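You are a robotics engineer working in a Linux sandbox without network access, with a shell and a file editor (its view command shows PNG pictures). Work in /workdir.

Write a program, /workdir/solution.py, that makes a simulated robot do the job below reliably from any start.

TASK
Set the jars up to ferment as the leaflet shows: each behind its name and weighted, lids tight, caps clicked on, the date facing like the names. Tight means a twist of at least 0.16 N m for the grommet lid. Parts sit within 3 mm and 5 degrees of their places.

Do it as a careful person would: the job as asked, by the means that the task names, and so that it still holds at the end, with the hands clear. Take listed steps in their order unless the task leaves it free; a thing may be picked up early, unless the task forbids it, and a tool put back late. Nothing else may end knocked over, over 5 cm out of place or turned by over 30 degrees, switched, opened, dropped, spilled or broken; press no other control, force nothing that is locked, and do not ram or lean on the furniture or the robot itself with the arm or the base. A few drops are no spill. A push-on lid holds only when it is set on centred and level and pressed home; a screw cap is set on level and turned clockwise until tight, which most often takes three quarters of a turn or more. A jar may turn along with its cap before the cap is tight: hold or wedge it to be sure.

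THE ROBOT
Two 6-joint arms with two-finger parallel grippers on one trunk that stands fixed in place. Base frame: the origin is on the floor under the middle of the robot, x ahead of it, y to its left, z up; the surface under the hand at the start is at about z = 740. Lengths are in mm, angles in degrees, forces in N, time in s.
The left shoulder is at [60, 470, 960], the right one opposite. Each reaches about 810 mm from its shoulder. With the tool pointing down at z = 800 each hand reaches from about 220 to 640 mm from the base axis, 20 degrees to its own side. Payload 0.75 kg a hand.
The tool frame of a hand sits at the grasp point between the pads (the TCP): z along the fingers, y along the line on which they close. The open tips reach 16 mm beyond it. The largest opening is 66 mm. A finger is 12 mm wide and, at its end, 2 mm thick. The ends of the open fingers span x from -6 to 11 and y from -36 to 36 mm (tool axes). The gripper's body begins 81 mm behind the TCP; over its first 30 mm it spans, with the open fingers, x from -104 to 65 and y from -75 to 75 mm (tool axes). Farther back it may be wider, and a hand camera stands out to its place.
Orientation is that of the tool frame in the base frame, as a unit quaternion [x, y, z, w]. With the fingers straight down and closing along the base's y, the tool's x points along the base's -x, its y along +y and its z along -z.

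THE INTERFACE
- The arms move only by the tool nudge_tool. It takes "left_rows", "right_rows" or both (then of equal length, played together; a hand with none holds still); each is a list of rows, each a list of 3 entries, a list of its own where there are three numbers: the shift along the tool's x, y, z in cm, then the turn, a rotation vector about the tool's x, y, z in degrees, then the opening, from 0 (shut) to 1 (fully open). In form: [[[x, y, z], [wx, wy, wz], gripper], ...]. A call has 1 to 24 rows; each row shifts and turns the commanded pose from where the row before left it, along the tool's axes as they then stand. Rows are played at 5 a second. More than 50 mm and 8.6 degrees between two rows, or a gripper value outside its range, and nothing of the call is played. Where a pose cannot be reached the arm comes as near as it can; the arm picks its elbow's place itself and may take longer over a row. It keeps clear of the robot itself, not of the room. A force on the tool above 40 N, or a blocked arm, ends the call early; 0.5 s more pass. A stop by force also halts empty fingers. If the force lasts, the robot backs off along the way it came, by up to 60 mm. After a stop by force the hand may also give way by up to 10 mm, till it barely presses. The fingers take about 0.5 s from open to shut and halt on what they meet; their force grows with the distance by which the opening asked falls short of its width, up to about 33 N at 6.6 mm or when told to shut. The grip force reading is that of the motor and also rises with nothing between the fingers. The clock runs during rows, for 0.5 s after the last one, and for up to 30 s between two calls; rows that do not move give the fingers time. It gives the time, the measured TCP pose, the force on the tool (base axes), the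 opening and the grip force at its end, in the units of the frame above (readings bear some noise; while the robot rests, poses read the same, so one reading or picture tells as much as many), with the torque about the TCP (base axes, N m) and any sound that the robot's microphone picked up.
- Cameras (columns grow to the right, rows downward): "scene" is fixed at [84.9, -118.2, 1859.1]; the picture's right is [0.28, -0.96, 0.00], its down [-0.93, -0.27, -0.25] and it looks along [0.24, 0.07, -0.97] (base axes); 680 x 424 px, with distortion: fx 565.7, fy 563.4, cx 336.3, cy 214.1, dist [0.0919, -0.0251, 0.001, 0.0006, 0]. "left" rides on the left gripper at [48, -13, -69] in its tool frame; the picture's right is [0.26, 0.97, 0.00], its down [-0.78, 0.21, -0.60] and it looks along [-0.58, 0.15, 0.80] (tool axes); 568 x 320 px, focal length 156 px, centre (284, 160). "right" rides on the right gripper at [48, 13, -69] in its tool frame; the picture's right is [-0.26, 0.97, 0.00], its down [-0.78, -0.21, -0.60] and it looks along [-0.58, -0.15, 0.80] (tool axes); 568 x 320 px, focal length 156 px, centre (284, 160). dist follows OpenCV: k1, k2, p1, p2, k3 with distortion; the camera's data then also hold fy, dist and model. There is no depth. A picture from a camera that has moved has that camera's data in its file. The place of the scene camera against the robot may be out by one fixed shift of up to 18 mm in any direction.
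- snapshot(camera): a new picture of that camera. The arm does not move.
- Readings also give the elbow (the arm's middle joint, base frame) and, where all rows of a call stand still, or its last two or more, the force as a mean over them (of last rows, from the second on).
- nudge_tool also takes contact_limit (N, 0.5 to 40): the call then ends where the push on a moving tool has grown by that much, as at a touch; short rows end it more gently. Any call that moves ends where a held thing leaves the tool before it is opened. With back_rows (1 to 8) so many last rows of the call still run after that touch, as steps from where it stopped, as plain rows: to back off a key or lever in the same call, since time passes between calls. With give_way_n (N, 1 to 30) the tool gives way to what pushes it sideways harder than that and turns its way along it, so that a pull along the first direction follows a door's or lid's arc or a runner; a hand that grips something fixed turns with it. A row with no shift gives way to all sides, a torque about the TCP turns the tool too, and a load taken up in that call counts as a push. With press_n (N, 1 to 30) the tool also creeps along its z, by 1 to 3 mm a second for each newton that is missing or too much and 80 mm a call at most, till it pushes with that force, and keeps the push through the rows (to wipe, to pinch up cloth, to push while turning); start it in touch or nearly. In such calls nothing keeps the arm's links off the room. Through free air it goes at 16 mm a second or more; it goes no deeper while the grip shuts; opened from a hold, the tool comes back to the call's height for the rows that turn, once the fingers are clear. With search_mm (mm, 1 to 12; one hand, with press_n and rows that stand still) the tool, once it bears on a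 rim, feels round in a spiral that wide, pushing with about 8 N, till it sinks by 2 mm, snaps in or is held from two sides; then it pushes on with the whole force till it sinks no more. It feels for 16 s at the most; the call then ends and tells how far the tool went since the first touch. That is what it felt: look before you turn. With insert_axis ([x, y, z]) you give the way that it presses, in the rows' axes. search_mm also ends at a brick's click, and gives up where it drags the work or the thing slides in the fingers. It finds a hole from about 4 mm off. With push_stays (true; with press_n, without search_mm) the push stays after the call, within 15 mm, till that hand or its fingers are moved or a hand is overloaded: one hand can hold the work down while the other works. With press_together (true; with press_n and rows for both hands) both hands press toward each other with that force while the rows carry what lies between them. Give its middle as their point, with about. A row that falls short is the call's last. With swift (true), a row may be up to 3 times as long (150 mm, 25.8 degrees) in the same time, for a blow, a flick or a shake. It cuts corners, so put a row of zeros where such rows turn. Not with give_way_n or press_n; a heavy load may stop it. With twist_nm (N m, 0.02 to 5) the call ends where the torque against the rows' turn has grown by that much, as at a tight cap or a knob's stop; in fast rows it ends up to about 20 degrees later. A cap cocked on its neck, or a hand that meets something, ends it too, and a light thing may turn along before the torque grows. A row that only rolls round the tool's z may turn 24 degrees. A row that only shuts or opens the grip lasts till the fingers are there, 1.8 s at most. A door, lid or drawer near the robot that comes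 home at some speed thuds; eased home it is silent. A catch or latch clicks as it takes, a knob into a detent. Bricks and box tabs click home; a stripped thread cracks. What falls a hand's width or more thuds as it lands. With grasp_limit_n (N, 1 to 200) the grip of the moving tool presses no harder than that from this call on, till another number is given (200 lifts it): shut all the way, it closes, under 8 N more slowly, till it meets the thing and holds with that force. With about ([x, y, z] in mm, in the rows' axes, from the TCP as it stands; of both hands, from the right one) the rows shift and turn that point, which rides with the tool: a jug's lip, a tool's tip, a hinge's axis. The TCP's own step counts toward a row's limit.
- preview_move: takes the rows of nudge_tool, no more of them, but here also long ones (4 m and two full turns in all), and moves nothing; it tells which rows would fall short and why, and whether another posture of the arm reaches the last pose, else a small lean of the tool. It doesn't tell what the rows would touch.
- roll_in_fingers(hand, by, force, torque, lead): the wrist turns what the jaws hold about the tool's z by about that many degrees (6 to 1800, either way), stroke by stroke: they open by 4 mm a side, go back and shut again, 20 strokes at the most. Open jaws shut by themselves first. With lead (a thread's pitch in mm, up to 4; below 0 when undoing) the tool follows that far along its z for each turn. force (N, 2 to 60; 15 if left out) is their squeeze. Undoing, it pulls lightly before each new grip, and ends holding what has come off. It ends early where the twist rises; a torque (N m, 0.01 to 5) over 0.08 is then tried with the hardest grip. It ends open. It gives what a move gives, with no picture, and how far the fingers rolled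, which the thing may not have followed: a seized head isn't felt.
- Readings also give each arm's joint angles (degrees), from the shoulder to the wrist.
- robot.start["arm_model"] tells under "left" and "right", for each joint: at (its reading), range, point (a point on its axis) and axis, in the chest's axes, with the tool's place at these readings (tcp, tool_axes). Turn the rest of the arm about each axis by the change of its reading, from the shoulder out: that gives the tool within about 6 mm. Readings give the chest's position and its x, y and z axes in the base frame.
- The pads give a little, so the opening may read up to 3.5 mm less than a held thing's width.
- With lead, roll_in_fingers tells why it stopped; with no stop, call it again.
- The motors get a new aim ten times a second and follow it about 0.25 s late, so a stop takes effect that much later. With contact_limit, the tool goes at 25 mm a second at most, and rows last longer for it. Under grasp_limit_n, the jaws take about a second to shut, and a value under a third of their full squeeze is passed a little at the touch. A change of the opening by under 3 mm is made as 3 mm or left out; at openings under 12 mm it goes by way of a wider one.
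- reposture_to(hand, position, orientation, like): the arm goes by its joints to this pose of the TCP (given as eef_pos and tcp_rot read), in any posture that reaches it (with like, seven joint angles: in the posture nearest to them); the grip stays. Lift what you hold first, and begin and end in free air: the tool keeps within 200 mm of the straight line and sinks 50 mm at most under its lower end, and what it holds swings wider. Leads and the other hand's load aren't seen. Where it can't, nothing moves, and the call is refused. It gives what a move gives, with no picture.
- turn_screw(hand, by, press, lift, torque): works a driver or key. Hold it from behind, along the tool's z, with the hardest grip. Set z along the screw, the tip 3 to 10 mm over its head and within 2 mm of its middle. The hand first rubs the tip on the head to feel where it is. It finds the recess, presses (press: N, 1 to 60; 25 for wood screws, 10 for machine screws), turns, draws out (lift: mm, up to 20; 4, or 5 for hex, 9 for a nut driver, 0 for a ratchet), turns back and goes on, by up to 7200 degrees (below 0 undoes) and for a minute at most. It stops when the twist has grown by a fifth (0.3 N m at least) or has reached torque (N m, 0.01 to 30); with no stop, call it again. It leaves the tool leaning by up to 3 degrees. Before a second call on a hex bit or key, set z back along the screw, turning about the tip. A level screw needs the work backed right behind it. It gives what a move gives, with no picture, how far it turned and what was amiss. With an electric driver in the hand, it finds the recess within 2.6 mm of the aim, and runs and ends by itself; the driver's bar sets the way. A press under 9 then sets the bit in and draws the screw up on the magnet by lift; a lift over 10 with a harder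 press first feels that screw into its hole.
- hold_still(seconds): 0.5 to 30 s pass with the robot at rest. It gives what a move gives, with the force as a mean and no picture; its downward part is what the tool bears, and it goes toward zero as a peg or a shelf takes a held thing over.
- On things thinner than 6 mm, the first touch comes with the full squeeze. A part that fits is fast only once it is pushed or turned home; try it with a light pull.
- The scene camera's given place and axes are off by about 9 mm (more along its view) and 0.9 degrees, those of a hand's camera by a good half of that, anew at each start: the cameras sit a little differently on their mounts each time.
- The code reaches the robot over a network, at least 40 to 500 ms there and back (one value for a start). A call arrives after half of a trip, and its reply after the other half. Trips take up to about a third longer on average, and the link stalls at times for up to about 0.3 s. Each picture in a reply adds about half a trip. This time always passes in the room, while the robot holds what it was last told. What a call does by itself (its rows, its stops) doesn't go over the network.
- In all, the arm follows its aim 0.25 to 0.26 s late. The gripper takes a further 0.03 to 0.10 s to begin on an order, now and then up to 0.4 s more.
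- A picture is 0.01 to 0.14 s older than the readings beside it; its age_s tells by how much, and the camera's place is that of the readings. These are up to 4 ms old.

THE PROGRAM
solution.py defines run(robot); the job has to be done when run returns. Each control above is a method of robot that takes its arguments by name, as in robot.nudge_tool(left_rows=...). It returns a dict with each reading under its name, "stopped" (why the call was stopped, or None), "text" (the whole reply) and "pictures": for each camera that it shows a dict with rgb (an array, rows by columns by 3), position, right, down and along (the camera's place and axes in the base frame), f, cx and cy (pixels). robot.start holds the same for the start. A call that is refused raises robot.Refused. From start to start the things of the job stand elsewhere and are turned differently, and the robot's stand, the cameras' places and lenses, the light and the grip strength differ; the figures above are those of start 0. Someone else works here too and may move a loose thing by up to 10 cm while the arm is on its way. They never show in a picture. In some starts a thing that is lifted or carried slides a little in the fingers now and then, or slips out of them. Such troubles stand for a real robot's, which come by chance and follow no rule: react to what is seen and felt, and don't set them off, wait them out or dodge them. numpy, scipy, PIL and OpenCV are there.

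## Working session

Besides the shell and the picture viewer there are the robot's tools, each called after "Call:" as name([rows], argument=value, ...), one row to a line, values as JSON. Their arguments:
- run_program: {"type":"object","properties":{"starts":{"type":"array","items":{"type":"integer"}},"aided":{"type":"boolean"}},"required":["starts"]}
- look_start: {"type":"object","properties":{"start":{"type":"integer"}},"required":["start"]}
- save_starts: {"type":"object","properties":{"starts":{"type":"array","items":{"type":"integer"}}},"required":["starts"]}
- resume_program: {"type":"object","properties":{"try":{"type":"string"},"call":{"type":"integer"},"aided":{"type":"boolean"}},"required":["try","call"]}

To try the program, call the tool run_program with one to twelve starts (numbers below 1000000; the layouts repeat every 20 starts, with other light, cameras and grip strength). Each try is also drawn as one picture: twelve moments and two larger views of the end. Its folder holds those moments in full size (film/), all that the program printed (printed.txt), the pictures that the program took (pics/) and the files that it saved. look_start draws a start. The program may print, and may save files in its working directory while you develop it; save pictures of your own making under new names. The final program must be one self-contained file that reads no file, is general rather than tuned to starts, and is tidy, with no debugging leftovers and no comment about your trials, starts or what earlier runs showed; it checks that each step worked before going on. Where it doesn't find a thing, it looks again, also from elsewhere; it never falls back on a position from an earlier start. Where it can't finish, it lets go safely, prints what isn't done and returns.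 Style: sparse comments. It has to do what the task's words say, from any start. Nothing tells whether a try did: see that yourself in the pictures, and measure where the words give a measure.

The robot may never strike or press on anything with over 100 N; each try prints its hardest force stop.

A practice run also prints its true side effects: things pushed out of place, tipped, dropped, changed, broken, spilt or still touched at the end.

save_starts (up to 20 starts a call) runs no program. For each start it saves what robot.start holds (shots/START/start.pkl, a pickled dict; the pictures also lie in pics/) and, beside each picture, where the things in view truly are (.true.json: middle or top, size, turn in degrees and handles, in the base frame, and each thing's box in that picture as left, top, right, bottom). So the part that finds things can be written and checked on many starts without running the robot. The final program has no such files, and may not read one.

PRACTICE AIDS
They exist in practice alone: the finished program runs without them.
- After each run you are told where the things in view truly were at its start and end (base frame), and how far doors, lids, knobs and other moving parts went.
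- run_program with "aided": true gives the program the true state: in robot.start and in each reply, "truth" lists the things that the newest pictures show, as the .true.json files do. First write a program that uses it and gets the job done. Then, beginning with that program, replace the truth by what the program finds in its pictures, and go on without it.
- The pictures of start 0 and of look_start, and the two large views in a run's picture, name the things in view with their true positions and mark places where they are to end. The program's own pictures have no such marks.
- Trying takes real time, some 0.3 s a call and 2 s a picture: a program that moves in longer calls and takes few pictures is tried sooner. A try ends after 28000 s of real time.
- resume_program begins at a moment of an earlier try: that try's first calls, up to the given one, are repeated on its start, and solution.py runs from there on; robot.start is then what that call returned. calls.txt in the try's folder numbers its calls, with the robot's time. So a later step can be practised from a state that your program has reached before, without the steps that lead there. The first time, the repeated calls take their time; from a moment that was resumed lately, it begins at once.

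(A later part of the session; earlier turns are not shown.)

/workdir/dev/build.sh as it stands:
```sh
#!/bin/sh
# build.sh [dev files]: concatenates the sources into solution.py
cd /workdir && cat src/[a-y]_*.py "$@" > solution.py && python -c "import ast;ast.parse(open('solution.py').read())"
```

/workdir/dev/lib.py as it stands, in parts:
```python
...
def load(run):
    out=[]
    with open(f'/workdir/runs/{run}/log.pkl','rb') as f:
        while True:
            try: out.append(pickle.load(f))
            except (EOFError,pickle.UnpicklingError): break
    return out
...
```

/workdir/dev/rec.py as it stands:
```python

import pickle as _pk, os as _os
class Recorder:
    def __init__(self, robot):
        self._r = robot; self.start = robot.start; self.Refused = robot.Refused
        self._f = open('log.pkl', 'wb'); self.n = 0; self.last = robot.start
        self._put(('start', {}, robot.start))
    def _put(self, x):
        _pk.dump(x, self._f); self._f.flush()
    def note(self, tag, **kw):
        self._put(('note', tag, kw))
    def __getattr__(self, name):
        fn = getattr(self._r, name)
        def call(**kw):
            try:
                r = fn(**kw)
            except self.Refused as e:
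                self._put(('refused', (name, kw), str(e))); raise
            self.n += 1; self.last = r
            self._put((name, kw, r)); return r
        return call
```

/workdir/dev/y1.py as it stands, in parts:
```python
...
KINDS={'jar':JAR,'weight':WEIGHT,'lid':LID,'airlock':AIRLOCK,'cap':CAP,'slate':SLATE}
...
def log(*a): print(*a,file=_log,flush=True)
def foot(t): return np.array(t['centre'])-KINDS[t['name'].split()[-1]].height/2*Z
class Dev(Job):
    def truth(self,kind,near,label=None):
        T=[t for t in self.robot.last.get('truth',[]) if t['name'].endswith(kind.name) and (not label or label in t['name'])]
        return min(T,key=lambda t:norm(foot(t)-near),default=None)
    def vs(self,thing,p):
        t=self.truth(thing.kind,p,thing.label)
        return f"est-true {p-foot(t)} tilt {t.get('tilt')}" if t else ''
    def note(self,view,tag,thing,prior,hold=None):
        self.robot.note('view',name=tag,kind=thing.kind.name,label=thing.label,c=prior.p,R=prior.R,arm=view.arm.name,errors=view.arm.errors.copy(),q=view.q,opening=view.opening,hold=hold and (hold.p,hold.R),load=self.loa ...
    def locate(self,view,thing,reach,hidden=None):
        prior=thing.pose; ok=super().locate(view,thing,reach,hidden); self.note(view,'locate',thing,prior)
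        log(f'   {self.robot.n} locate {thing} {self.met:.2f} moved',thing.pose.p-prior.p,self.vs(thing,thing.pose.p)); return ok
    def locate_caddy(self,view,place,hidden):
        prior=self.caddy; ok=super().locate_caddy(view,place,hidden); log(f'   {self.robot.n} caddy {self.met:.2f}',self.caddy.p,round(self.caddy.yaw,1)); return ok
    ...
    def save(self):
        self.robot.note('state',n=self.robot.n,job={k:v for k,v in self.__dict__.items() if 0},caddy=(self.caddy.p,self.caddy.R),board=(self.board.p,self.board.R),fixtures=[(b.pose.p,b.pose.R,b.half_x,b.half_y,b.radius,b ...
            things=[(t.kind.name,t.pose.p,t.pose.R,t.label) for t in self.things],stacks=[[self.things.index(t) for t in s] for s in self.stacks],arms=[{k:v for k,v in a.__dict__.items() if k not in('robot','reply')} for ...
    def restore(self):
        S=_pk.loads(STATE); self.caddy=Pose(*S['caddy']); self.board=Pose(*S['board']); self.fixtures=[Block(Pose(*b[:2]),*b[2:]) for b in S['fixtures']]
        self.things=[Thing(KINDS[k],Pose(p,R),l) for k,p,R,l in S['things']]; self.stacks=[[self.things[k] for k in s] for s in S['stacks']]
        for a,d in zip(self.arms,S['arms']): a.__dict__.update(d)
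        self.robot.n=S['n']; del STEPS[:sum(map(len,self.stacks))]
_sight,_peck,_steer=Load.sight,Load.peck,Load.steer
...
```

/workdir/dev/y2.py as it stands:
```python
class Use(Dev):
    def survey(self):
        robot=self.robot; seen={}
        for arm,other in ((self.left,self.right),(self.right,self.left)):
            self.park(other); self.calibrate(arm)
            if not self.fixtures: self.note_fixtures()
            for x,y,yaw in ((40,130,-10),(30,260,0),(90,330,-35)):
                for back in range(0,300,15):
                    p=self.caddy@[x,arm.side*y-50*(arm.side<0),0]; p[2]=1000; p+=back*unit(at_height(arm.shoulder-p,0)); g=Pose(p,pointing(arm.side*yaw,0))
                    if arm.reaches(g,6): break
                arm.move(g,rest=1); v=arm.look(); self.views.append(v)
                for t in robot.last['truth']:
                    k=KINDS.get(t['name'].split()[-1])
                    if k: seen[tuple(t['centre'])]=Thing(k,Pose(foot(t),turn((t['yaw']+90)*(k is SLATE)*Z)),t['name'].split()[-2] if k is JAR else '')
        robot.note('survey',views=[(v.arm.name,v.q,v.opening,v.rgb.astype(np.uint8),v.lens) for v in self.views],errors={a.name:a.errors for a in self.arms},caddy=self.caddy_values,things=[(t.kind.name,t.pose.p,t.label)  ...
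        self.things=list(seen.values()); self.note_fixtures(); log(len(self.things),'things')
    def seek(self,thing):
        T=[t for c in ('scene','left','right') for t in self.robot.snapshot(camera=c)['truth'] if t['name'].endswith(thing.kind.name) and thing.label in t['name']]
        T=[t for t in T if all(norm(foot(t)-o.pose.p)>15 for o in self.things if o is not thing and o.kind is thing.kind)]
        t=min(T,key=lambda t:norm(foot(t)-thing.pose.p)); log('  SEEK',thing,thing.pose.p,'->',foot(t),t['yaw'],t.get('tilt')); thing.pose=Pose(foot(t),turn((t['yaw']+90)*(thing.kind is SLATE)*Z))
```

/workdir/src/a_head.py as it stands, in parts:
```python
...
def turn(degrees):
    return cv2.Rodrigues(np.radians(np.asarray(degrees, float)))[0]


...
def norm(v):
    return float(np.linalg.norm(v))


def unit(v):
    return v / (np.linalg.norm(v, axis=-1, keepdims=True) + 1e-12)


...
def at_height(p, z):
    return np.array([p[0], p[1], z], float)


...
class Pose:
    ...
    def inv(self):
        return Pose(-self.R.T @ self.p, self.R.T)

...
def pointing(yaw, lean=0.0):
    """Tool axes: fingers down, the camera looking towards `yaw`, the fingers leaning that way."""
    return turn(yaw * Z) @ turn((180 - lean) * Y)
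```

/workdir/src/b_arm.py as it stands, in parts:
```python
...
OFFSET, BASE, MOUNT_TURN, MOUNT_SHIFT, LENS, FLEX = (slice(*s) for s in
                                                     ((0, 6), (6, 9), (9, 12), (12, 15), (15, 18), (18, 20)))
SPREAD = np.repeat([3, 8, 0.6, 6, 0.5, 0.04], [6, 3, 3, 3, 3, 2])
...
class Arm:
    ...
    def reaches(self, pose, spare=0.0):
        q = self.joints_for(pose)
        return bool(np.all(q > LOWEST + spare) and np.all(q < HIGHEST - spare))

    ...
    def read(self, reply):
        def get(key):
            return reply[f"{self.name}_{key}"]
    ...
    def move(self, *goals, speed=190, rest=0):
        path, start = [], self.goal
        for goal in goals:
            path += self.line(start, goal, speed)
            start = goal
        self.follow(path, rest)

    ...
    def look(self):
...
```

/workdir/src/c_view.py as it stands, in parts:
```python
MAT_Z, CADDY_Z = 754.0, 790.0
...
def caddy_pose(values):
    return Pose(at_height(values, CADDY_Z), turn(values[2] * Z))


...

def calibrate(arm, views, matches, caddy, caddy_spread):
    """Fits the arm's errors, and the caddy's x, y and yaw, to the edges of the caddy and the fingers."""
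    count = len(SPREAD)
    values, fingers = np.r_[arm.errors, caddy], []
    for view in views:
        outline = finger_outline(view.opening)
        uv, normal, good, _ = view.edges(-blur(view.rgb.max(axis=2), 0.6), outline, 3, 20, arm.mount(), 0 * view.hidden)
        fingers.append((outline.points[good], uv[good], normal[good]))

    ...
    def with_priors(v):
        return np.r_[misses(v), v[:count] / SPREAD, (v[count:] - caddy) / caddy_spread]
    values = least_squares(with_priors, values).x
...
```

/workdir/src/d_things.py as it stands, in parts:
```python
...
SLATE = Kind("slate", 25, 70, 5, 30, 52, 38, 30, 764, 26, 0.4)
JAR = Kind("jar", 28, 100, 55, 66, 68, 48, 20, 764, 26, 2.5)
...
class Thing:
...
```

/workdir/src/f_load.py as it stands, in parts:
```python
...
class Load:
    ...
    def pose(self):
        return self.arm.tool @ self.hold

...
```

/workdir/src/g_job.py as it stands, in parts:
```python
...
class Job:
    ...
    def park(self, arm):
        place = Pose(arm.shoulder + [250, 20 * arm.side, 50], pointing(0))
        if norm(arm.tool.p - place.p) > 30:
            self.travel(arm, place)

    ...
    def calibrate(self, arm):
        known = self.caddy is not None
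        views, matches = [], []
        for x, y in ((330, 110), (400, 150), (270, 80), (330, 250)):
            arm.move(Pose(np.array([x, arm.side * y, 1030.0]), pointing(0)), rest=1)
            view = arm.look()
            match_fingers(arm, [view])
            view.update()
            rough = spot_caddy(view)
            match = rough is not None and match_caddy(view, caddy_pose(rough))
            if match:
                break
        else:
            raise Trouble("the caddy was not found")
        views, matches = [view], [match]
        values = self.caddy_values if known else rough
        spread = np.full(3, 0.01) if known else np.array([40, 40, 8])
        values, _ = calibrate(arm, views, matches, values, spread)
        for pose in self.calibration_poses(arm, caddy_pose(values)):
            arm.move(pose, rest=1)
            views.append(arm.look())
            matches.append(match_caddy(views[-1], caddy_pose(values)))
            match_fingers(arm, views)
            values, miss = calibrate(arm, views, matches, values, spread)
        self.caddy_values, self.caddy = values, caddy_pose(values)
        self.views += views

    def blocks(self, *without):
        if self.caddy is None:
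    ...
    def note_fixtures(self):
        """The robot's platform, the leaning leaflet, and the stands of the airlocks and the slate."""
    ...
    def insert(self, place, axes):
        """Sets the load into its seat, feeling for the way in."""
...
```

View /workdir/view/t.png

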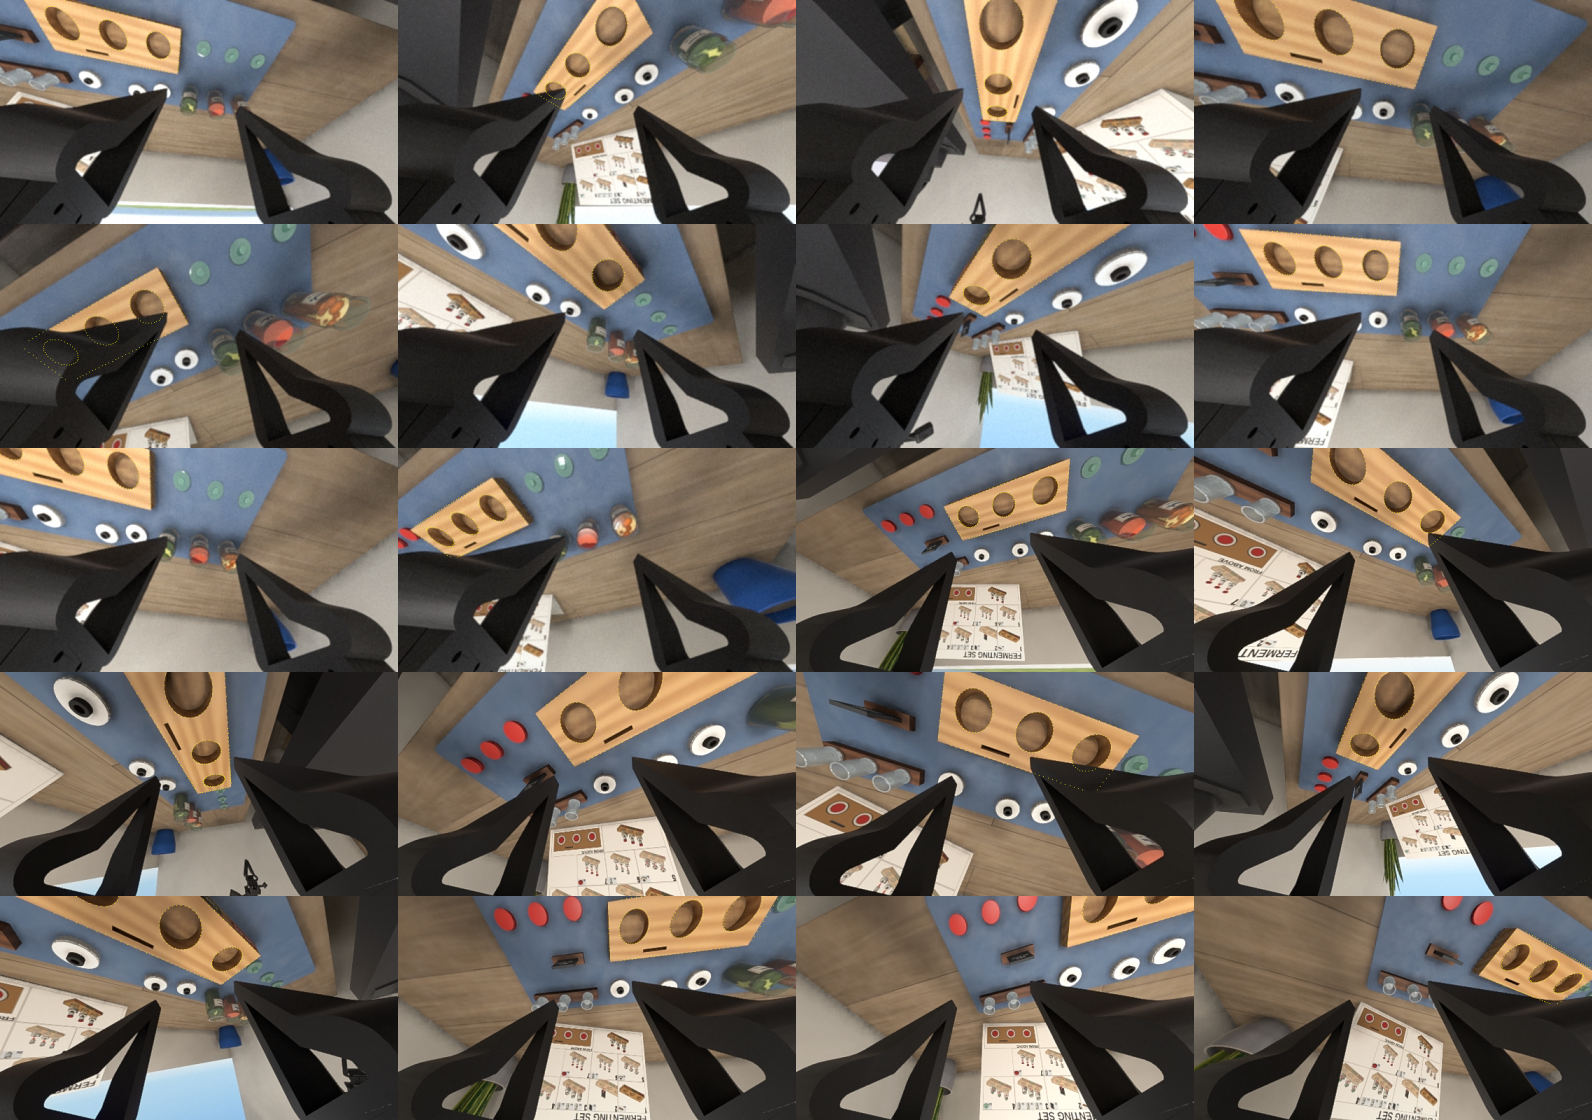

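```bash
cd /workdir && python - <<'EOF'
import re
p='src/c_view.py'; s=open(p).read()
s=s.replace('''def calibrate(arm, views, matches, caddy, caddy_spread):''','''def calibrate(arm, views, matches, caddy):''')
s=s.replace("(v[count:] - caddy) / caddy_spread]","(v[count:] - caddy) / [40, 40, 8]]")
s+='''

def unite(arms, caddies):
    """Turns and shifts the frames of the arms, as little as may be, till both see the caddy at one place."""
    def errors_for(common):
        for arm, own in zip(arms, caddies):
            errors, change = arm.errors.copy(), caddy_pose(common) @ caddy_pose(own).inv()
            errors[0] -= arm.side * (common[2] - own[2])
            errors[BASE] = change @ (arm.shoulder + errors[BASE]) - arm.shoulder
            yield errors
    common = least_squares(lambda v: np.ravel(list(errors_for(v)) / SPREAD), caddies[0]).x
    for arm, errors in zip(arms, list(errors_for(common))):
        arm.errors = errors
    return caddy_pose(common)
'''
open(p,'w').write(s)
p='src/g_job.py'; s=open(p).read()
s=s.replace('''        known = self.caddy is not None
        views, matches = [], []
''','')
s=s.replace('''        values = self.caddy_values if known else rough
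        spread = np.full(3, 0.01) if known else np.array([40, 40, 8])
        values, _ = calibrate(arm, views, matches, values, spread)
''','''        values, _ = calibrate(arm, views, matches, rough)
''')
s=s.replace("values, miss = calibrate(arm, views, matches, values, spread)","values, miss = calibrate(arm, views, matches, values)")
s=s.replace('''        self.caddy_values, self.caddy = values, caddy_pose(values)
        self.views += views
''','''        self.views += views
        return values
''')
open(p,'w').write(s)
EOF
python - <<'EOF'
import pickle
for s in (0,1,4,9):
    S=pickle.load(open(f'/workdir/shots/{s}/start.pkl','rb')) if 1 else 0
import sys; sys.path.insert(0,'/workdir/dev')
from lib import load
L=load('019_start1')
for t in L[0][2]['truth']: print(t)
EOF
```

```text
{'name': 'chili jar', 'centre': [485.0, 185.0, 804.0], 'size': [56.0, 56.0, 100.0], 'yaw': -90.0, 'tilt': 0, 'foot_top_z': [754.0, 854.0]}
{'name': 'glass weight', 'centre': [340.0, 270.0, 765.0], 'size': [38.0, 38.0, 22.0], 'yaw': -90.0, 'tilt': 0, 'foot_top_z': [754.0, 776.0]}
{'name': 'airlock', 'centre': [505.0, -320.0, 791.0], 'size': [32.0, 32.0, 66.0], 'yaw': -90.0, 'tilt': 0, 'foot_top_z': [758.0, 824.0]}
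{'name': 'mustard green jar', 'centre': [485.0, 95.0, 804.0], 'size': [56.0, 56.0, 100.0], 'yaw': -90.0, 'tilt': 0, 'foot_top_z': [754.0, 854.0]}
{'name': 'glass weight', 'centre': [340.0, 190.0, 765.0], 'size': [38.0, 38.0, 22.0], 'yaw': -90.0, 'tilt': 0, 'foot_top_z': [754.0, 776.0]}
{'name': 'airlock', 'centre': [505.0, -390.0, 791.0], 'size': [32.0, 32.0, 66.0], 'yaw': -90.0, 'tilt': 0, 'foot_top_z': [758.0, 824.0]}
{'name': 'carrot jar', 'centre': [485.0, 275.0, 804.0], 'size': [56.0, 56.0, 100.0], 'yaw': -90.0, 'tilt': 0, 'foot_top_z': [754.0, 854.0]}
{'name': 'glass weight', 'centre': [340.0, 110.0, 765.0], 'size': [38.0, 38.0, 22.0], 'yaw': -90.0, 'tilt': 0, 'foot_top_z': [754.0, 776.0]}
{'name': 'airlock', 'centre': [505.0, -460.0, 791.0], 'size': [32.0, 32.0, 66.0], 'yaw': -90.0, 'tilt': 0, 'foot_top_z': [758.0, 824.0]}
{'name': 'date slate', 'centre': [400.0, -355.0, 789.0], 'size': [50.0, 6.0, 70.0], 'yaw': -90.0, 'tilt': 0, 'foot_top_z': [754.0, 824.0]}
{'name': 'grommet lid', 'centre': [495.0, 0.0, 767.0], 'size': [56.0, 56.0, 27.0], 'yaw': -90.0, 'tilt': 0, 'foot_top_z': [754.0, 781.0]}
{'name': 'dust cap', 'centre': [305.0, -320.0, 760.0], 'size': [38.0, 38.0, 12.0], 'yaw': -90.0, 'tilt': 0, 'foot_top_z': [754.0, 766.0]}
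{'name': 'grommet lid', 'centre': [514.0, -83.0, 767.0], 'size': [56.0, 56.0, 27.0], 'yaw': -2.0, 'tilt': 0, 'foot_top_z': [754.0, 781.0]}
{'name': 'dust cap', 'centre': [305.0, -395.0, 760.0], 'size': [38.0, 38.0, 12.0], 'yaw': -90.0, 'tilt': 0, 'foot_top_z': [754.0, 766.0]}
{'name': 'grommet lid', 'centre': [497.0, -223.0, 767.0], 'size': [56.0, 56.0, 27.0], 'yaw': -27.0, 'tilt': 0, 'foot_top_z': [754.0, 781.0]}
{'name': 'dust cap', 'centre': [305.0, -470.0, 760.0], 'size': [38.0, 38.0, 12.0], 'yaw': -90.0, 'tilt': 0, 'foot_top_z': [754.0, 766.0]}
```

```bash
cd /workdir && python - <<'EOF'
p='dev/y1.py'; s=open(p).read()
s=s.replace("def foot(t): return np.array(t['centre'])-KINDS[t['name'].split()[-1]].height/2*Z",
"""def foot(t): return JOB.frame()@(np.array(t['centre'])-KINDS[t['name'].split()[-1]].height/2*Z)""")
s=s.replace("class Dev(Job):\n","""class Dev(Job):
    def frame(self):
        if not hasattr(self,'G'):
            self.G=self.board@Pose(np.array([*self.true_caddy,CADDY_Z])).inv()
        return self.G
""")
s=s.replace("self.robot.note('state',n=self.robot.n,","self.robot.note('state',n=self.robot.n,true_caddy=self.true_caddy,")
s=s.replace("self.robot.n=S['n'];","self.true_caddy=S['true_caddy']; self.robot.n=S['n'];")
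open(p,'w').write(s)
open('dev/y2.py','w').write('''class Use(Dev):
    def survey(self):
        robot=self.robot; seen={}; caddies=[]
        for arm,other in ((self.left,self.right),(self.right,self.left)):
            self.park(other); caddies.append(self.calibrate(arm)); caddy=caddy_pose(caddies[-1])
            for x,y,yaw in ((40,130,-10),(30,260,0),(90,330,-35)):
                for back in range(0,300,15):
                    p=caddy@[x,arm.side*y-50*(arm.side<0),0]; p[2]=1000; p+=back*unit(at_height(arm.shoulder-p,0)); g=Pose(p,pointing(arm.side*yaw,0))
                    if arm.reaches(g,6): break
                arm.move(g,rest=1); v=arm.look(); self.views.append(v)
                for t in robot.last['truth']:
                    if t['name'].split()[-1] in KINDS: seen[tuple(t['centre'])]=t
        self.caddy=self.board=unite(self.arms,caddies)
        A=np.array([t['centre'] for t in seen.values() if t['name']=='airlock']); self.true_caddy=np.round((A.mean(0)[:2]-[155,-290])/50)*50
        log('caddy',self.caddy.p,self.caddy.yaw,'true',self.true_caddy,self.left.errors,self.right.errors)
        for t in seen.values():
            k=KINDS[t['name'].split()[-1]]; self.things.append(Thing(k,Pose(foot(t),self.board.R@turn((t['yaw']+90)*(k is SLATE)*Z)),t['name'].split()[-2] if k is JAR else ''))
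        robot.note('survey',views=[(v.arm.name,v.q,v.opening,v.rgb.astype(np.uint8),v.lens) for v in self.views],errors={a.name:a.errors for a in self.arms},caddy=np.r_[self.caddy.p[:2],self.caddy.yaw],things=[(t.kind.name,t.pose.p,t.label) for t in self.things])
        self.note_fixtures(); log(len(self.things),'things')
    def seek(self,thing):
        T=[t for c in ('scene','left','right') for t in self.robot.snapshot(camera=c)['truth'] if t['name'].endswith(thing.kind.name) and thing.label in t['name']]
        T=[t for t in T if all(norm(foot(t)-o.pose.p)>15 for o in self.things if o is not thing and o.kind is thing.kind)]
        t=min(T,key=lambda t:norm(foot(t)-thing.pose.p)); log('  SEEK',thing,thing.pose.p,'->',foot(t),t['yaw'],t.get('tilt')); thing.pose=Pose(foot(t),self.board.R@turn((t['yaw']+90)*(thing.kind is SLATE)*Z))
''')
EOF
dev/build.sh dev/rec.py dev/y1.py dev/y2.py; nproc
```

```text
2
```

Call:
run_program(starts=[1,4,9], aided=true)

```text
start 1: the program ran to its end; ended at 130 s after 82 calls; force stops 0; side effects: fs jar2 is still touched; picture: runs/020_start1/film.png
truly, at the start (base frame, mm): chili jar middle [485.0, 185.0, 804.0], turned -90.0 degrees; glass weight middle [340.0, 270.0, 765.0], turned -90.0 degrees; airlock middle [505.0, -320.0, 791.0], turned -90.0 degrees; mustard green jar middle [485.0, 95.0, 804.0], turned -90.0 degrees; glass weight middle [340.0, 190.0, 765.0], turned -90.0 degrees; airlock middle [505.0, -390.0, 791.0], turned -90.0 degrees; carrot jar middle [485.0, 275.0, 804.0], turned -90.0 degrees; glass weight middle [340.0, 110.0, 765.0], turned -90.0 degrees; airlock middle [505.0, -460.0, 791.0], turned -90.0 degrees; date slate middle [400.0, -355.0, 789.0], turned -90.0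 degrees; grommet lid middle [495.0, 0.0, 767.0], turned -90.0 degrees; dust cap middle [305.0, -320.0, 760.0], turned -90.0 degrees; grommet lid middle [514.0, -83.0, 767.0], turned -2.0 degrees; dust cap middle [305.0, -395.0, 760.0], turned -90.0 degrees; grommet lid middle [497.0, -223.0, 767.0], turned -27.0 degrees; dust cap middle [305.0, -470.0, 760.0], turned -90.0 degrees
truly, at the end (base frame, mm): chili jar middle [485.0, 185.0, 804.0], turned -90.0 degrees; glass weight middle [340.0, 270.0, 765.0], turned -90.0 degrees; airlock middle [505.0, -320.0, 791.0], turned -90.0 degrees; mustard green jar middle [485.0, 95.0, 804.0], turned -90.0 degrees; glass weight middle [340.0, 190.0, 765.0], turned -90.0 degrees; airlock middle [505.0, -390.0, 791.0], turned -90.0 degrees; carrot jar middle [272.0, 77.0, 804.0], turned -108.0 degrees; glass weight middle [340.0, 110.0, 765.0], turned -90.0 degrees; airlock middle [505.0, -460.0, 791.0], turned -90.0 degrees; date slate middle [395.0, -151.0, 799.0], turned -90.0 degrees; grommet lid middle [495.0, 0.0, 767.0], turned -90.0 degrees; dust cap middle [305.0, -320.0, 760.0], turned -90.0 degrees; grommet lid middle [514.0, -83.0, 767.0], turned -2.0 degrees; dust cap middle [305.0, -395.0, 760.0], turned -90.0 degrees; grommet lid middle [497.0, -223.0, 767.0], turned -27.0 degrees; dust cap middle [305.0, -470.0, 760.0], turned -90.0 degrees
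FAILED Trouble('the carrot jar cannot be set down')

start 4: the program ran to its end; ended at 1769 s after 946 calls; force stops 0; side effects: none; picture: runs/020_start4/film.png
truly, at the start (base frame, mm): chili jar middle [535.0, 235.0, 804.0], turned -90.0 degrees; glass weight middle [390.0, 320.0, 765.0], turned -90.0 degrees; airlock middle [555.0, -270.0, 791.0], turned -90.0 degrees; mustard green jar middle [532.0, 128.0, 804.0], turned 71.0 degrees; glass weight middle [390.0, 240.0, 765.0], turned -90.0 degrees; airlock middle [555.0, -340.0, 791.0], turned -90.0 degrees; carrot jar middle [535.0, 325.0, 804.0], turned -90.0 degrees; glass weight middle [390.0, 160.0, 765.0], turned -90.0 degrees; airlock middle [555.0, -410.0, 791.0], turned -90.0 degrees; date slate middle [450.0, -305.0, 789.0], turned -90.0 degrees; grommet lid middle [545.0, 50.0, 767.0], turned -90.0 degrees; dust cap middle [364.0, -282.0, 760.0], turned -18.0 degrees; grommet lid middle [545.0, -50.0, 767.0], turned -90.0 degrees; dust cap middle [355.0, -345.0, 760.0], turned -90.0 degrees; grommet lid middle [545.0, -150.0, 767.0], turned -90.0 degrees; dust cap middle [355.0, -420.0, 760.0], turned -90.0 degrees
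truly, at the end (base frame, mm): chili jar middle [399.0, 50.0, 814.0], turned -134.0 degrees; glass weight middle [399.0, 51.0, 851.0], turned -136.0 degrees; airlock middle [399.0, 50.0, 898.0], turned -44.0 degrees; mustard green jar middle [399.0, -50.0, 814.0], turned 50.0 degrees; airlock middle [399.0, -50.0, 898.0], turned -84.0 degrees; carrot jar middle [399.0, -151.0, 814.0], turned -134.0 degrees; glass weight middle [397.0, -150.0, 851.0], turned -82.0 degrees; airlock middle [399.0, -150.0, 898.0], turned -55.0 degrees; date slate middle [445.0, -100.0, 799.0], turned -90.0 degrees; grommet lid middle [399.0, 50.0, 866.0], turned -136.0 degrees; dust cap middle [399.0, 50.0, 930.0], turned -9.0 degrees; grommet lid middle [399.0, -50.0, 866.0], turned -152.0 degrees; dust cap middle [399.0, -50.0, 930.0], turned -62.0 degrees; grommet lid middle [399.0, -151.0, 866.0], turned -107.0 degrees; dust cap middle [399.0, -150.0, 930.0], turned -57.0 degrees

start 9: the program ran to its end; ended at 239 s after 141 calls; force stops 0; side effects: none; picture: runs/020_start9/film.png
truly, at the start (base frame, mm): chili jar middle [535.0, 135.0, 804.0], turned -90.0 degrees; glass weight middle [390.0, 220.0, 765.0], turned -90.0 degrees; airlock middle [555.0, -370.0, 791.0], turned -90.0 degrees; mustard green jar middle [535.0, 45.0, 804.0], turned -90.0 degrees; glass weight middle [390.0, 140.0, 765.0], turned -90.0 degrees; airlock middle [555.0, -440.0, 791.0], turned -90.0 degrees; carrot jar middle [530.0, 245.0, 804.0], turned -97.0 degrees; glass weight middle [390.0, 60.0, 765.0], turned -90.0 degrees; airlock middle [555.0, -510.0, 791.0], turned -90.0 degrees; date slate middle [450.0, -405.0, 789.0], turned -90.0 degrees; grommet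 lid middle [538.0, -61.0, 767.0], turned -121.0 degrees; dust cap middle [355.0, -370.0, 760.0], turned -90.0 degrees; grommet lid middle [545.0, -150.0, 767.0], turned -90.0 degrees; dust cap middle [355.0, -445.0, 760.0], turned -90.0 degrees; grommet lid middle [545.0, -250.0, 767.0], turned -90.0 degrees; dust cap middle [355.0, -551.0, 760.0], turned -13.0 degrees
truly, at the end (base frame, mm): chili jar middle [535.0, 135.0, 804.0], turned -90.0 degrees; glass weight middle [390.0, 220.0, 765.0], turned -90.0 degrees; airlock middle [555.0, -370.0, 791.0], turned -90.0 degrees; mustard green jar middle [320.0, 47.0, 804.0], turned -92.0 degrees; glass weight middle [390.0, 140.0, 765.0], turned -90.0 degrees; airlock middle [555.0, -440.0, 791.0], turned -90.0 degrees; carrot jar middle [399.0, -251.0, 814.0], turned -160.0 degrees; glass weight middle [390.0, 60.0, 765.0], turned -90.0 degrees; airlock middle [555.0, -510.0, 791.0], turned -90.0 degrees; date slate middle [444.0, -201.0, 799.0], turned -90.0 degrees; grommet lid middle [538.0, -61.0, 767.0], turned -121.0 degrees; dust cap middle [355.0, -370.0, 760.0], turned -90.0 degrees; grommet lid middle [545.0, -150.0, 767.0], turned -90.0 degrees; dust cap middle [355.0, -445.0, 760.0], turned -90.0 degrees; grommet lid middle [545.0, -250.0, 767.0], turned -90.0 degrees; dust cap middle [355.0, -551.0, 760.0], turned -13.0 degrees
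FAILED Trouble('the fingers did not get round the green jar')
```

```bash
cd /workdir; tail -n 32 runs/020_start1/log.txt | cut -c1-220; echo; tail -n 42 runs/020_start9/log.txt | cut -c1-220
```

```text
  42 t=None grasp slate right lean 0 at [ 399.9 -358.3  754. ] to [ 397.3 -153.2  764. ] trim [ 0.   0.7  0.6 -0.4  0.2  0. ]
   45 locate slate 0.94 moved [-0.1  0.2  0. ] est-true [-0.1  0.2  0. ] tilt 0
   hold [-0.2  0.  62.2] open 4.9
   52 held 0.78 shift [-0.1  1.  -0.7] turn [ 0.3 -0.1  0.2] est-true [-0.6  1.2 -0.1] tilt 0 est tilt 0.6
   52 caddy 1.00 [ 352.6 -102.5  790. ] -0.7
    peck True [-0.7  0.1 -4.1] F 2.4 push -4.5
   62 seated [-0.3 -0.7 -0.8] F [-0.9 -0.1  3.5] est-true [-0.7  0.5 -0.8] tilt 1
   let go at [-0.3 -0.7 -0.8] F [-0.9 -0.1  3.5]
   66 locate slate 0.79 moved [-0.6 -0.1  0. ] est-true [-1.4  0.3  0. ] tilt 0
== 66 jar 2
  66 t=None grasp carrot jar left lean 0 at [492.3 270.7 754. ] to [277.   72.2 754. ] trim [ 0.   0.7  0.6 -0.4  0.2  0. ]
   70 locate carrot jar 0.63 moved [0.7 1.  0. ] est-true [0.7 1.  0. ] tilt 0
   hold [ 0.5  0.  79. ] open 55.1
   77 held 0.62 shift [-0.2  0.2 -1.4] turn [ 0.2  0.5 -0. ] est-true [ 0.4 -0.3  2.6] tilt 1 est tilt 0.6
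Traceback (most recent call last):
  File "solution.py", line 1274, in run
    try: job.work(); log('DONE')
         ~~~~~~~~^^
  File "solution.py", line 1190, in work
    self.fit_in(kind, place, label)
    ~~~~~~~~~~~^^^^^^^^^^^^^^^^^^^^
  File "solution.py", line 1251, in fit_in
    log(f'== {self.robot.n} {kind.name} {place}'); self.save(); super().fit_in(kind,place,label)
                                                                ~~~~~~~~~~~~~~^^^^^^^^^^^^^^^^^^
  File "solution.py", line 1169, in fit_in
    self.set_down(Pose(leg.place.p, turn(leg.put_yaw * Z)))
    ~~~~~~~~~~~~~^^^^^^^^^^^^^^^^^^^^^^^^^^^^^^^^^^^^^^^^^^
  File "solution.py", line 1062, in set_down
    raise Trouble(f"the {load.thing} cannot be set down")
<run_path>.Trouble: the carrot jar cannot be set down

real 153 calls 82

   65 locate carrot jar 0.83 moved [-1.4  0.9  0. ] est-true [-1.4  0.9  0. ] tilt 0
   hold [ 1.4  0.  79.8] open 55.2
   73 held 0.64 shift [0.2 0.7 1.1] turn [ 0.4 -0.3  0. ] est-true [-1.   1.5  1.2] tilt 1 est tilt 0.5
   let go at [0.  2.2 1.1] F [-2.9  4.  10.5]
   79 locate carrot jar 0.79 moved [-0.   0.1  0. ] est-true [-1.3  2.3  0. ] tilt 0
  79 t=None grasp carrot jar right lean 0 at [317.1  50.  754. ] to [ 394.5 -250.7  764. ] trim [-0.   0.3  1.5  0.3 -0.3 -0.5]
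   85 locate carrot jar 0.72 moved [-1.  -2.5  0. ] est-true [-2.2 -0.1  0. ] tilt 0
   hold [-1.1  0.  79.8] open 54.9
   95 held 0.34 shift [0. 0. 0.] turn [0. 0. 0.] est-true [-0.4 -0.1 -1.6] tilt 1 est tilt 0.8
   95 caddy 1.00 [ 394.6 -150.9  790. ] -0.3
    peck True [-3.3  0.2 -5.1] F 0.7 push -1.5
   102 seated [-1.8 -1.2 -1.3] F [-1.1  0.3  9.5] est-true [-1.6 -0.5 -1.3] tilt 0
   let go at [-1.8 -1.2 -1.3] F [-1.1  0.3  9.5]
   106 locate carrot jar 0.76 moved [0.5 0.5 0. ] est-true [-1.2  0.2  0. ] tilt 0
== 106 jar 1
  106 t=None grasp green jar left lean 15 at [530.4  44.1 754. ] to [317.4  47.6 754. ] trim [-0.1  1.2  0.8 -0.  -0.1 -0.2]
   111 locate green jar 0.80 moved [-0.4  0.8  0. ] est-true [-0.4  0.8  0. ] tilt 0
   hold [17.3  0.  77.9] open 55.2
   118 held 0.80 shift [ 0.1 -0.5  0.7] turn [-0.3 -0.3 -0. ] est-true [-1.4  2.2  1.9] tilt 0 est tilt 0.6
   let go at [-3.2  0.5  1.4] F [-2.   3.2 11.5]
   124 locate green jar 0.80 moved [0.1 0.5 0. ] est-true [-1.1  2.1  0. ] tilt 0
  124 t=None grasp green jar right lean 0 at [314.2  48.8 754. ] to [ 394.6 -150.9  764. ] trim [-0.2  0.4  1.   0.5 -0.1 -0.7]
   129 locate green jar 0.64 moved [-0.6 -3.2  0. ] est-true [-1.7 -1.   0. ] tilt 0
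Traceback (most recent call last):
  File "solution.py", line 1274, in run
    try: job.work(); log('DONE')
         ~~~~~~~~^^
  File "solution.py", line 1190, in work
    self.fit_in(kind, place, label)
    ~~~~~~~~~~~^^^^^^^^^^^^^^^^^^^^
  File "solution.py", line 1251, in fit_in
    log(f'== {self.robot.n} {kind.name} {place}'); self.save(); super().fit_in(kind,place,label)
                                                                ~~~~~~~~~~~~~~^^^^^^^^^^^^^^^^^^
  File "solution.py", line 1165, in fit_in
    load = self.grasp(leg.arm, thing, leg.take_yaw, leg.lean)
  File "solution.py", line 1241, in grasp
    load=super().grasp(arm,thing,yaw,lean); log('   hold',load.hold.p,'open',arm.opening); return load
  File "solution.py", line 1035, in grasp
    raise Trouble(f"the fingers did not get round the {thing}")
<run_path>.Trouble: the fingers did not get round the green jar

real 267 calls 141
```

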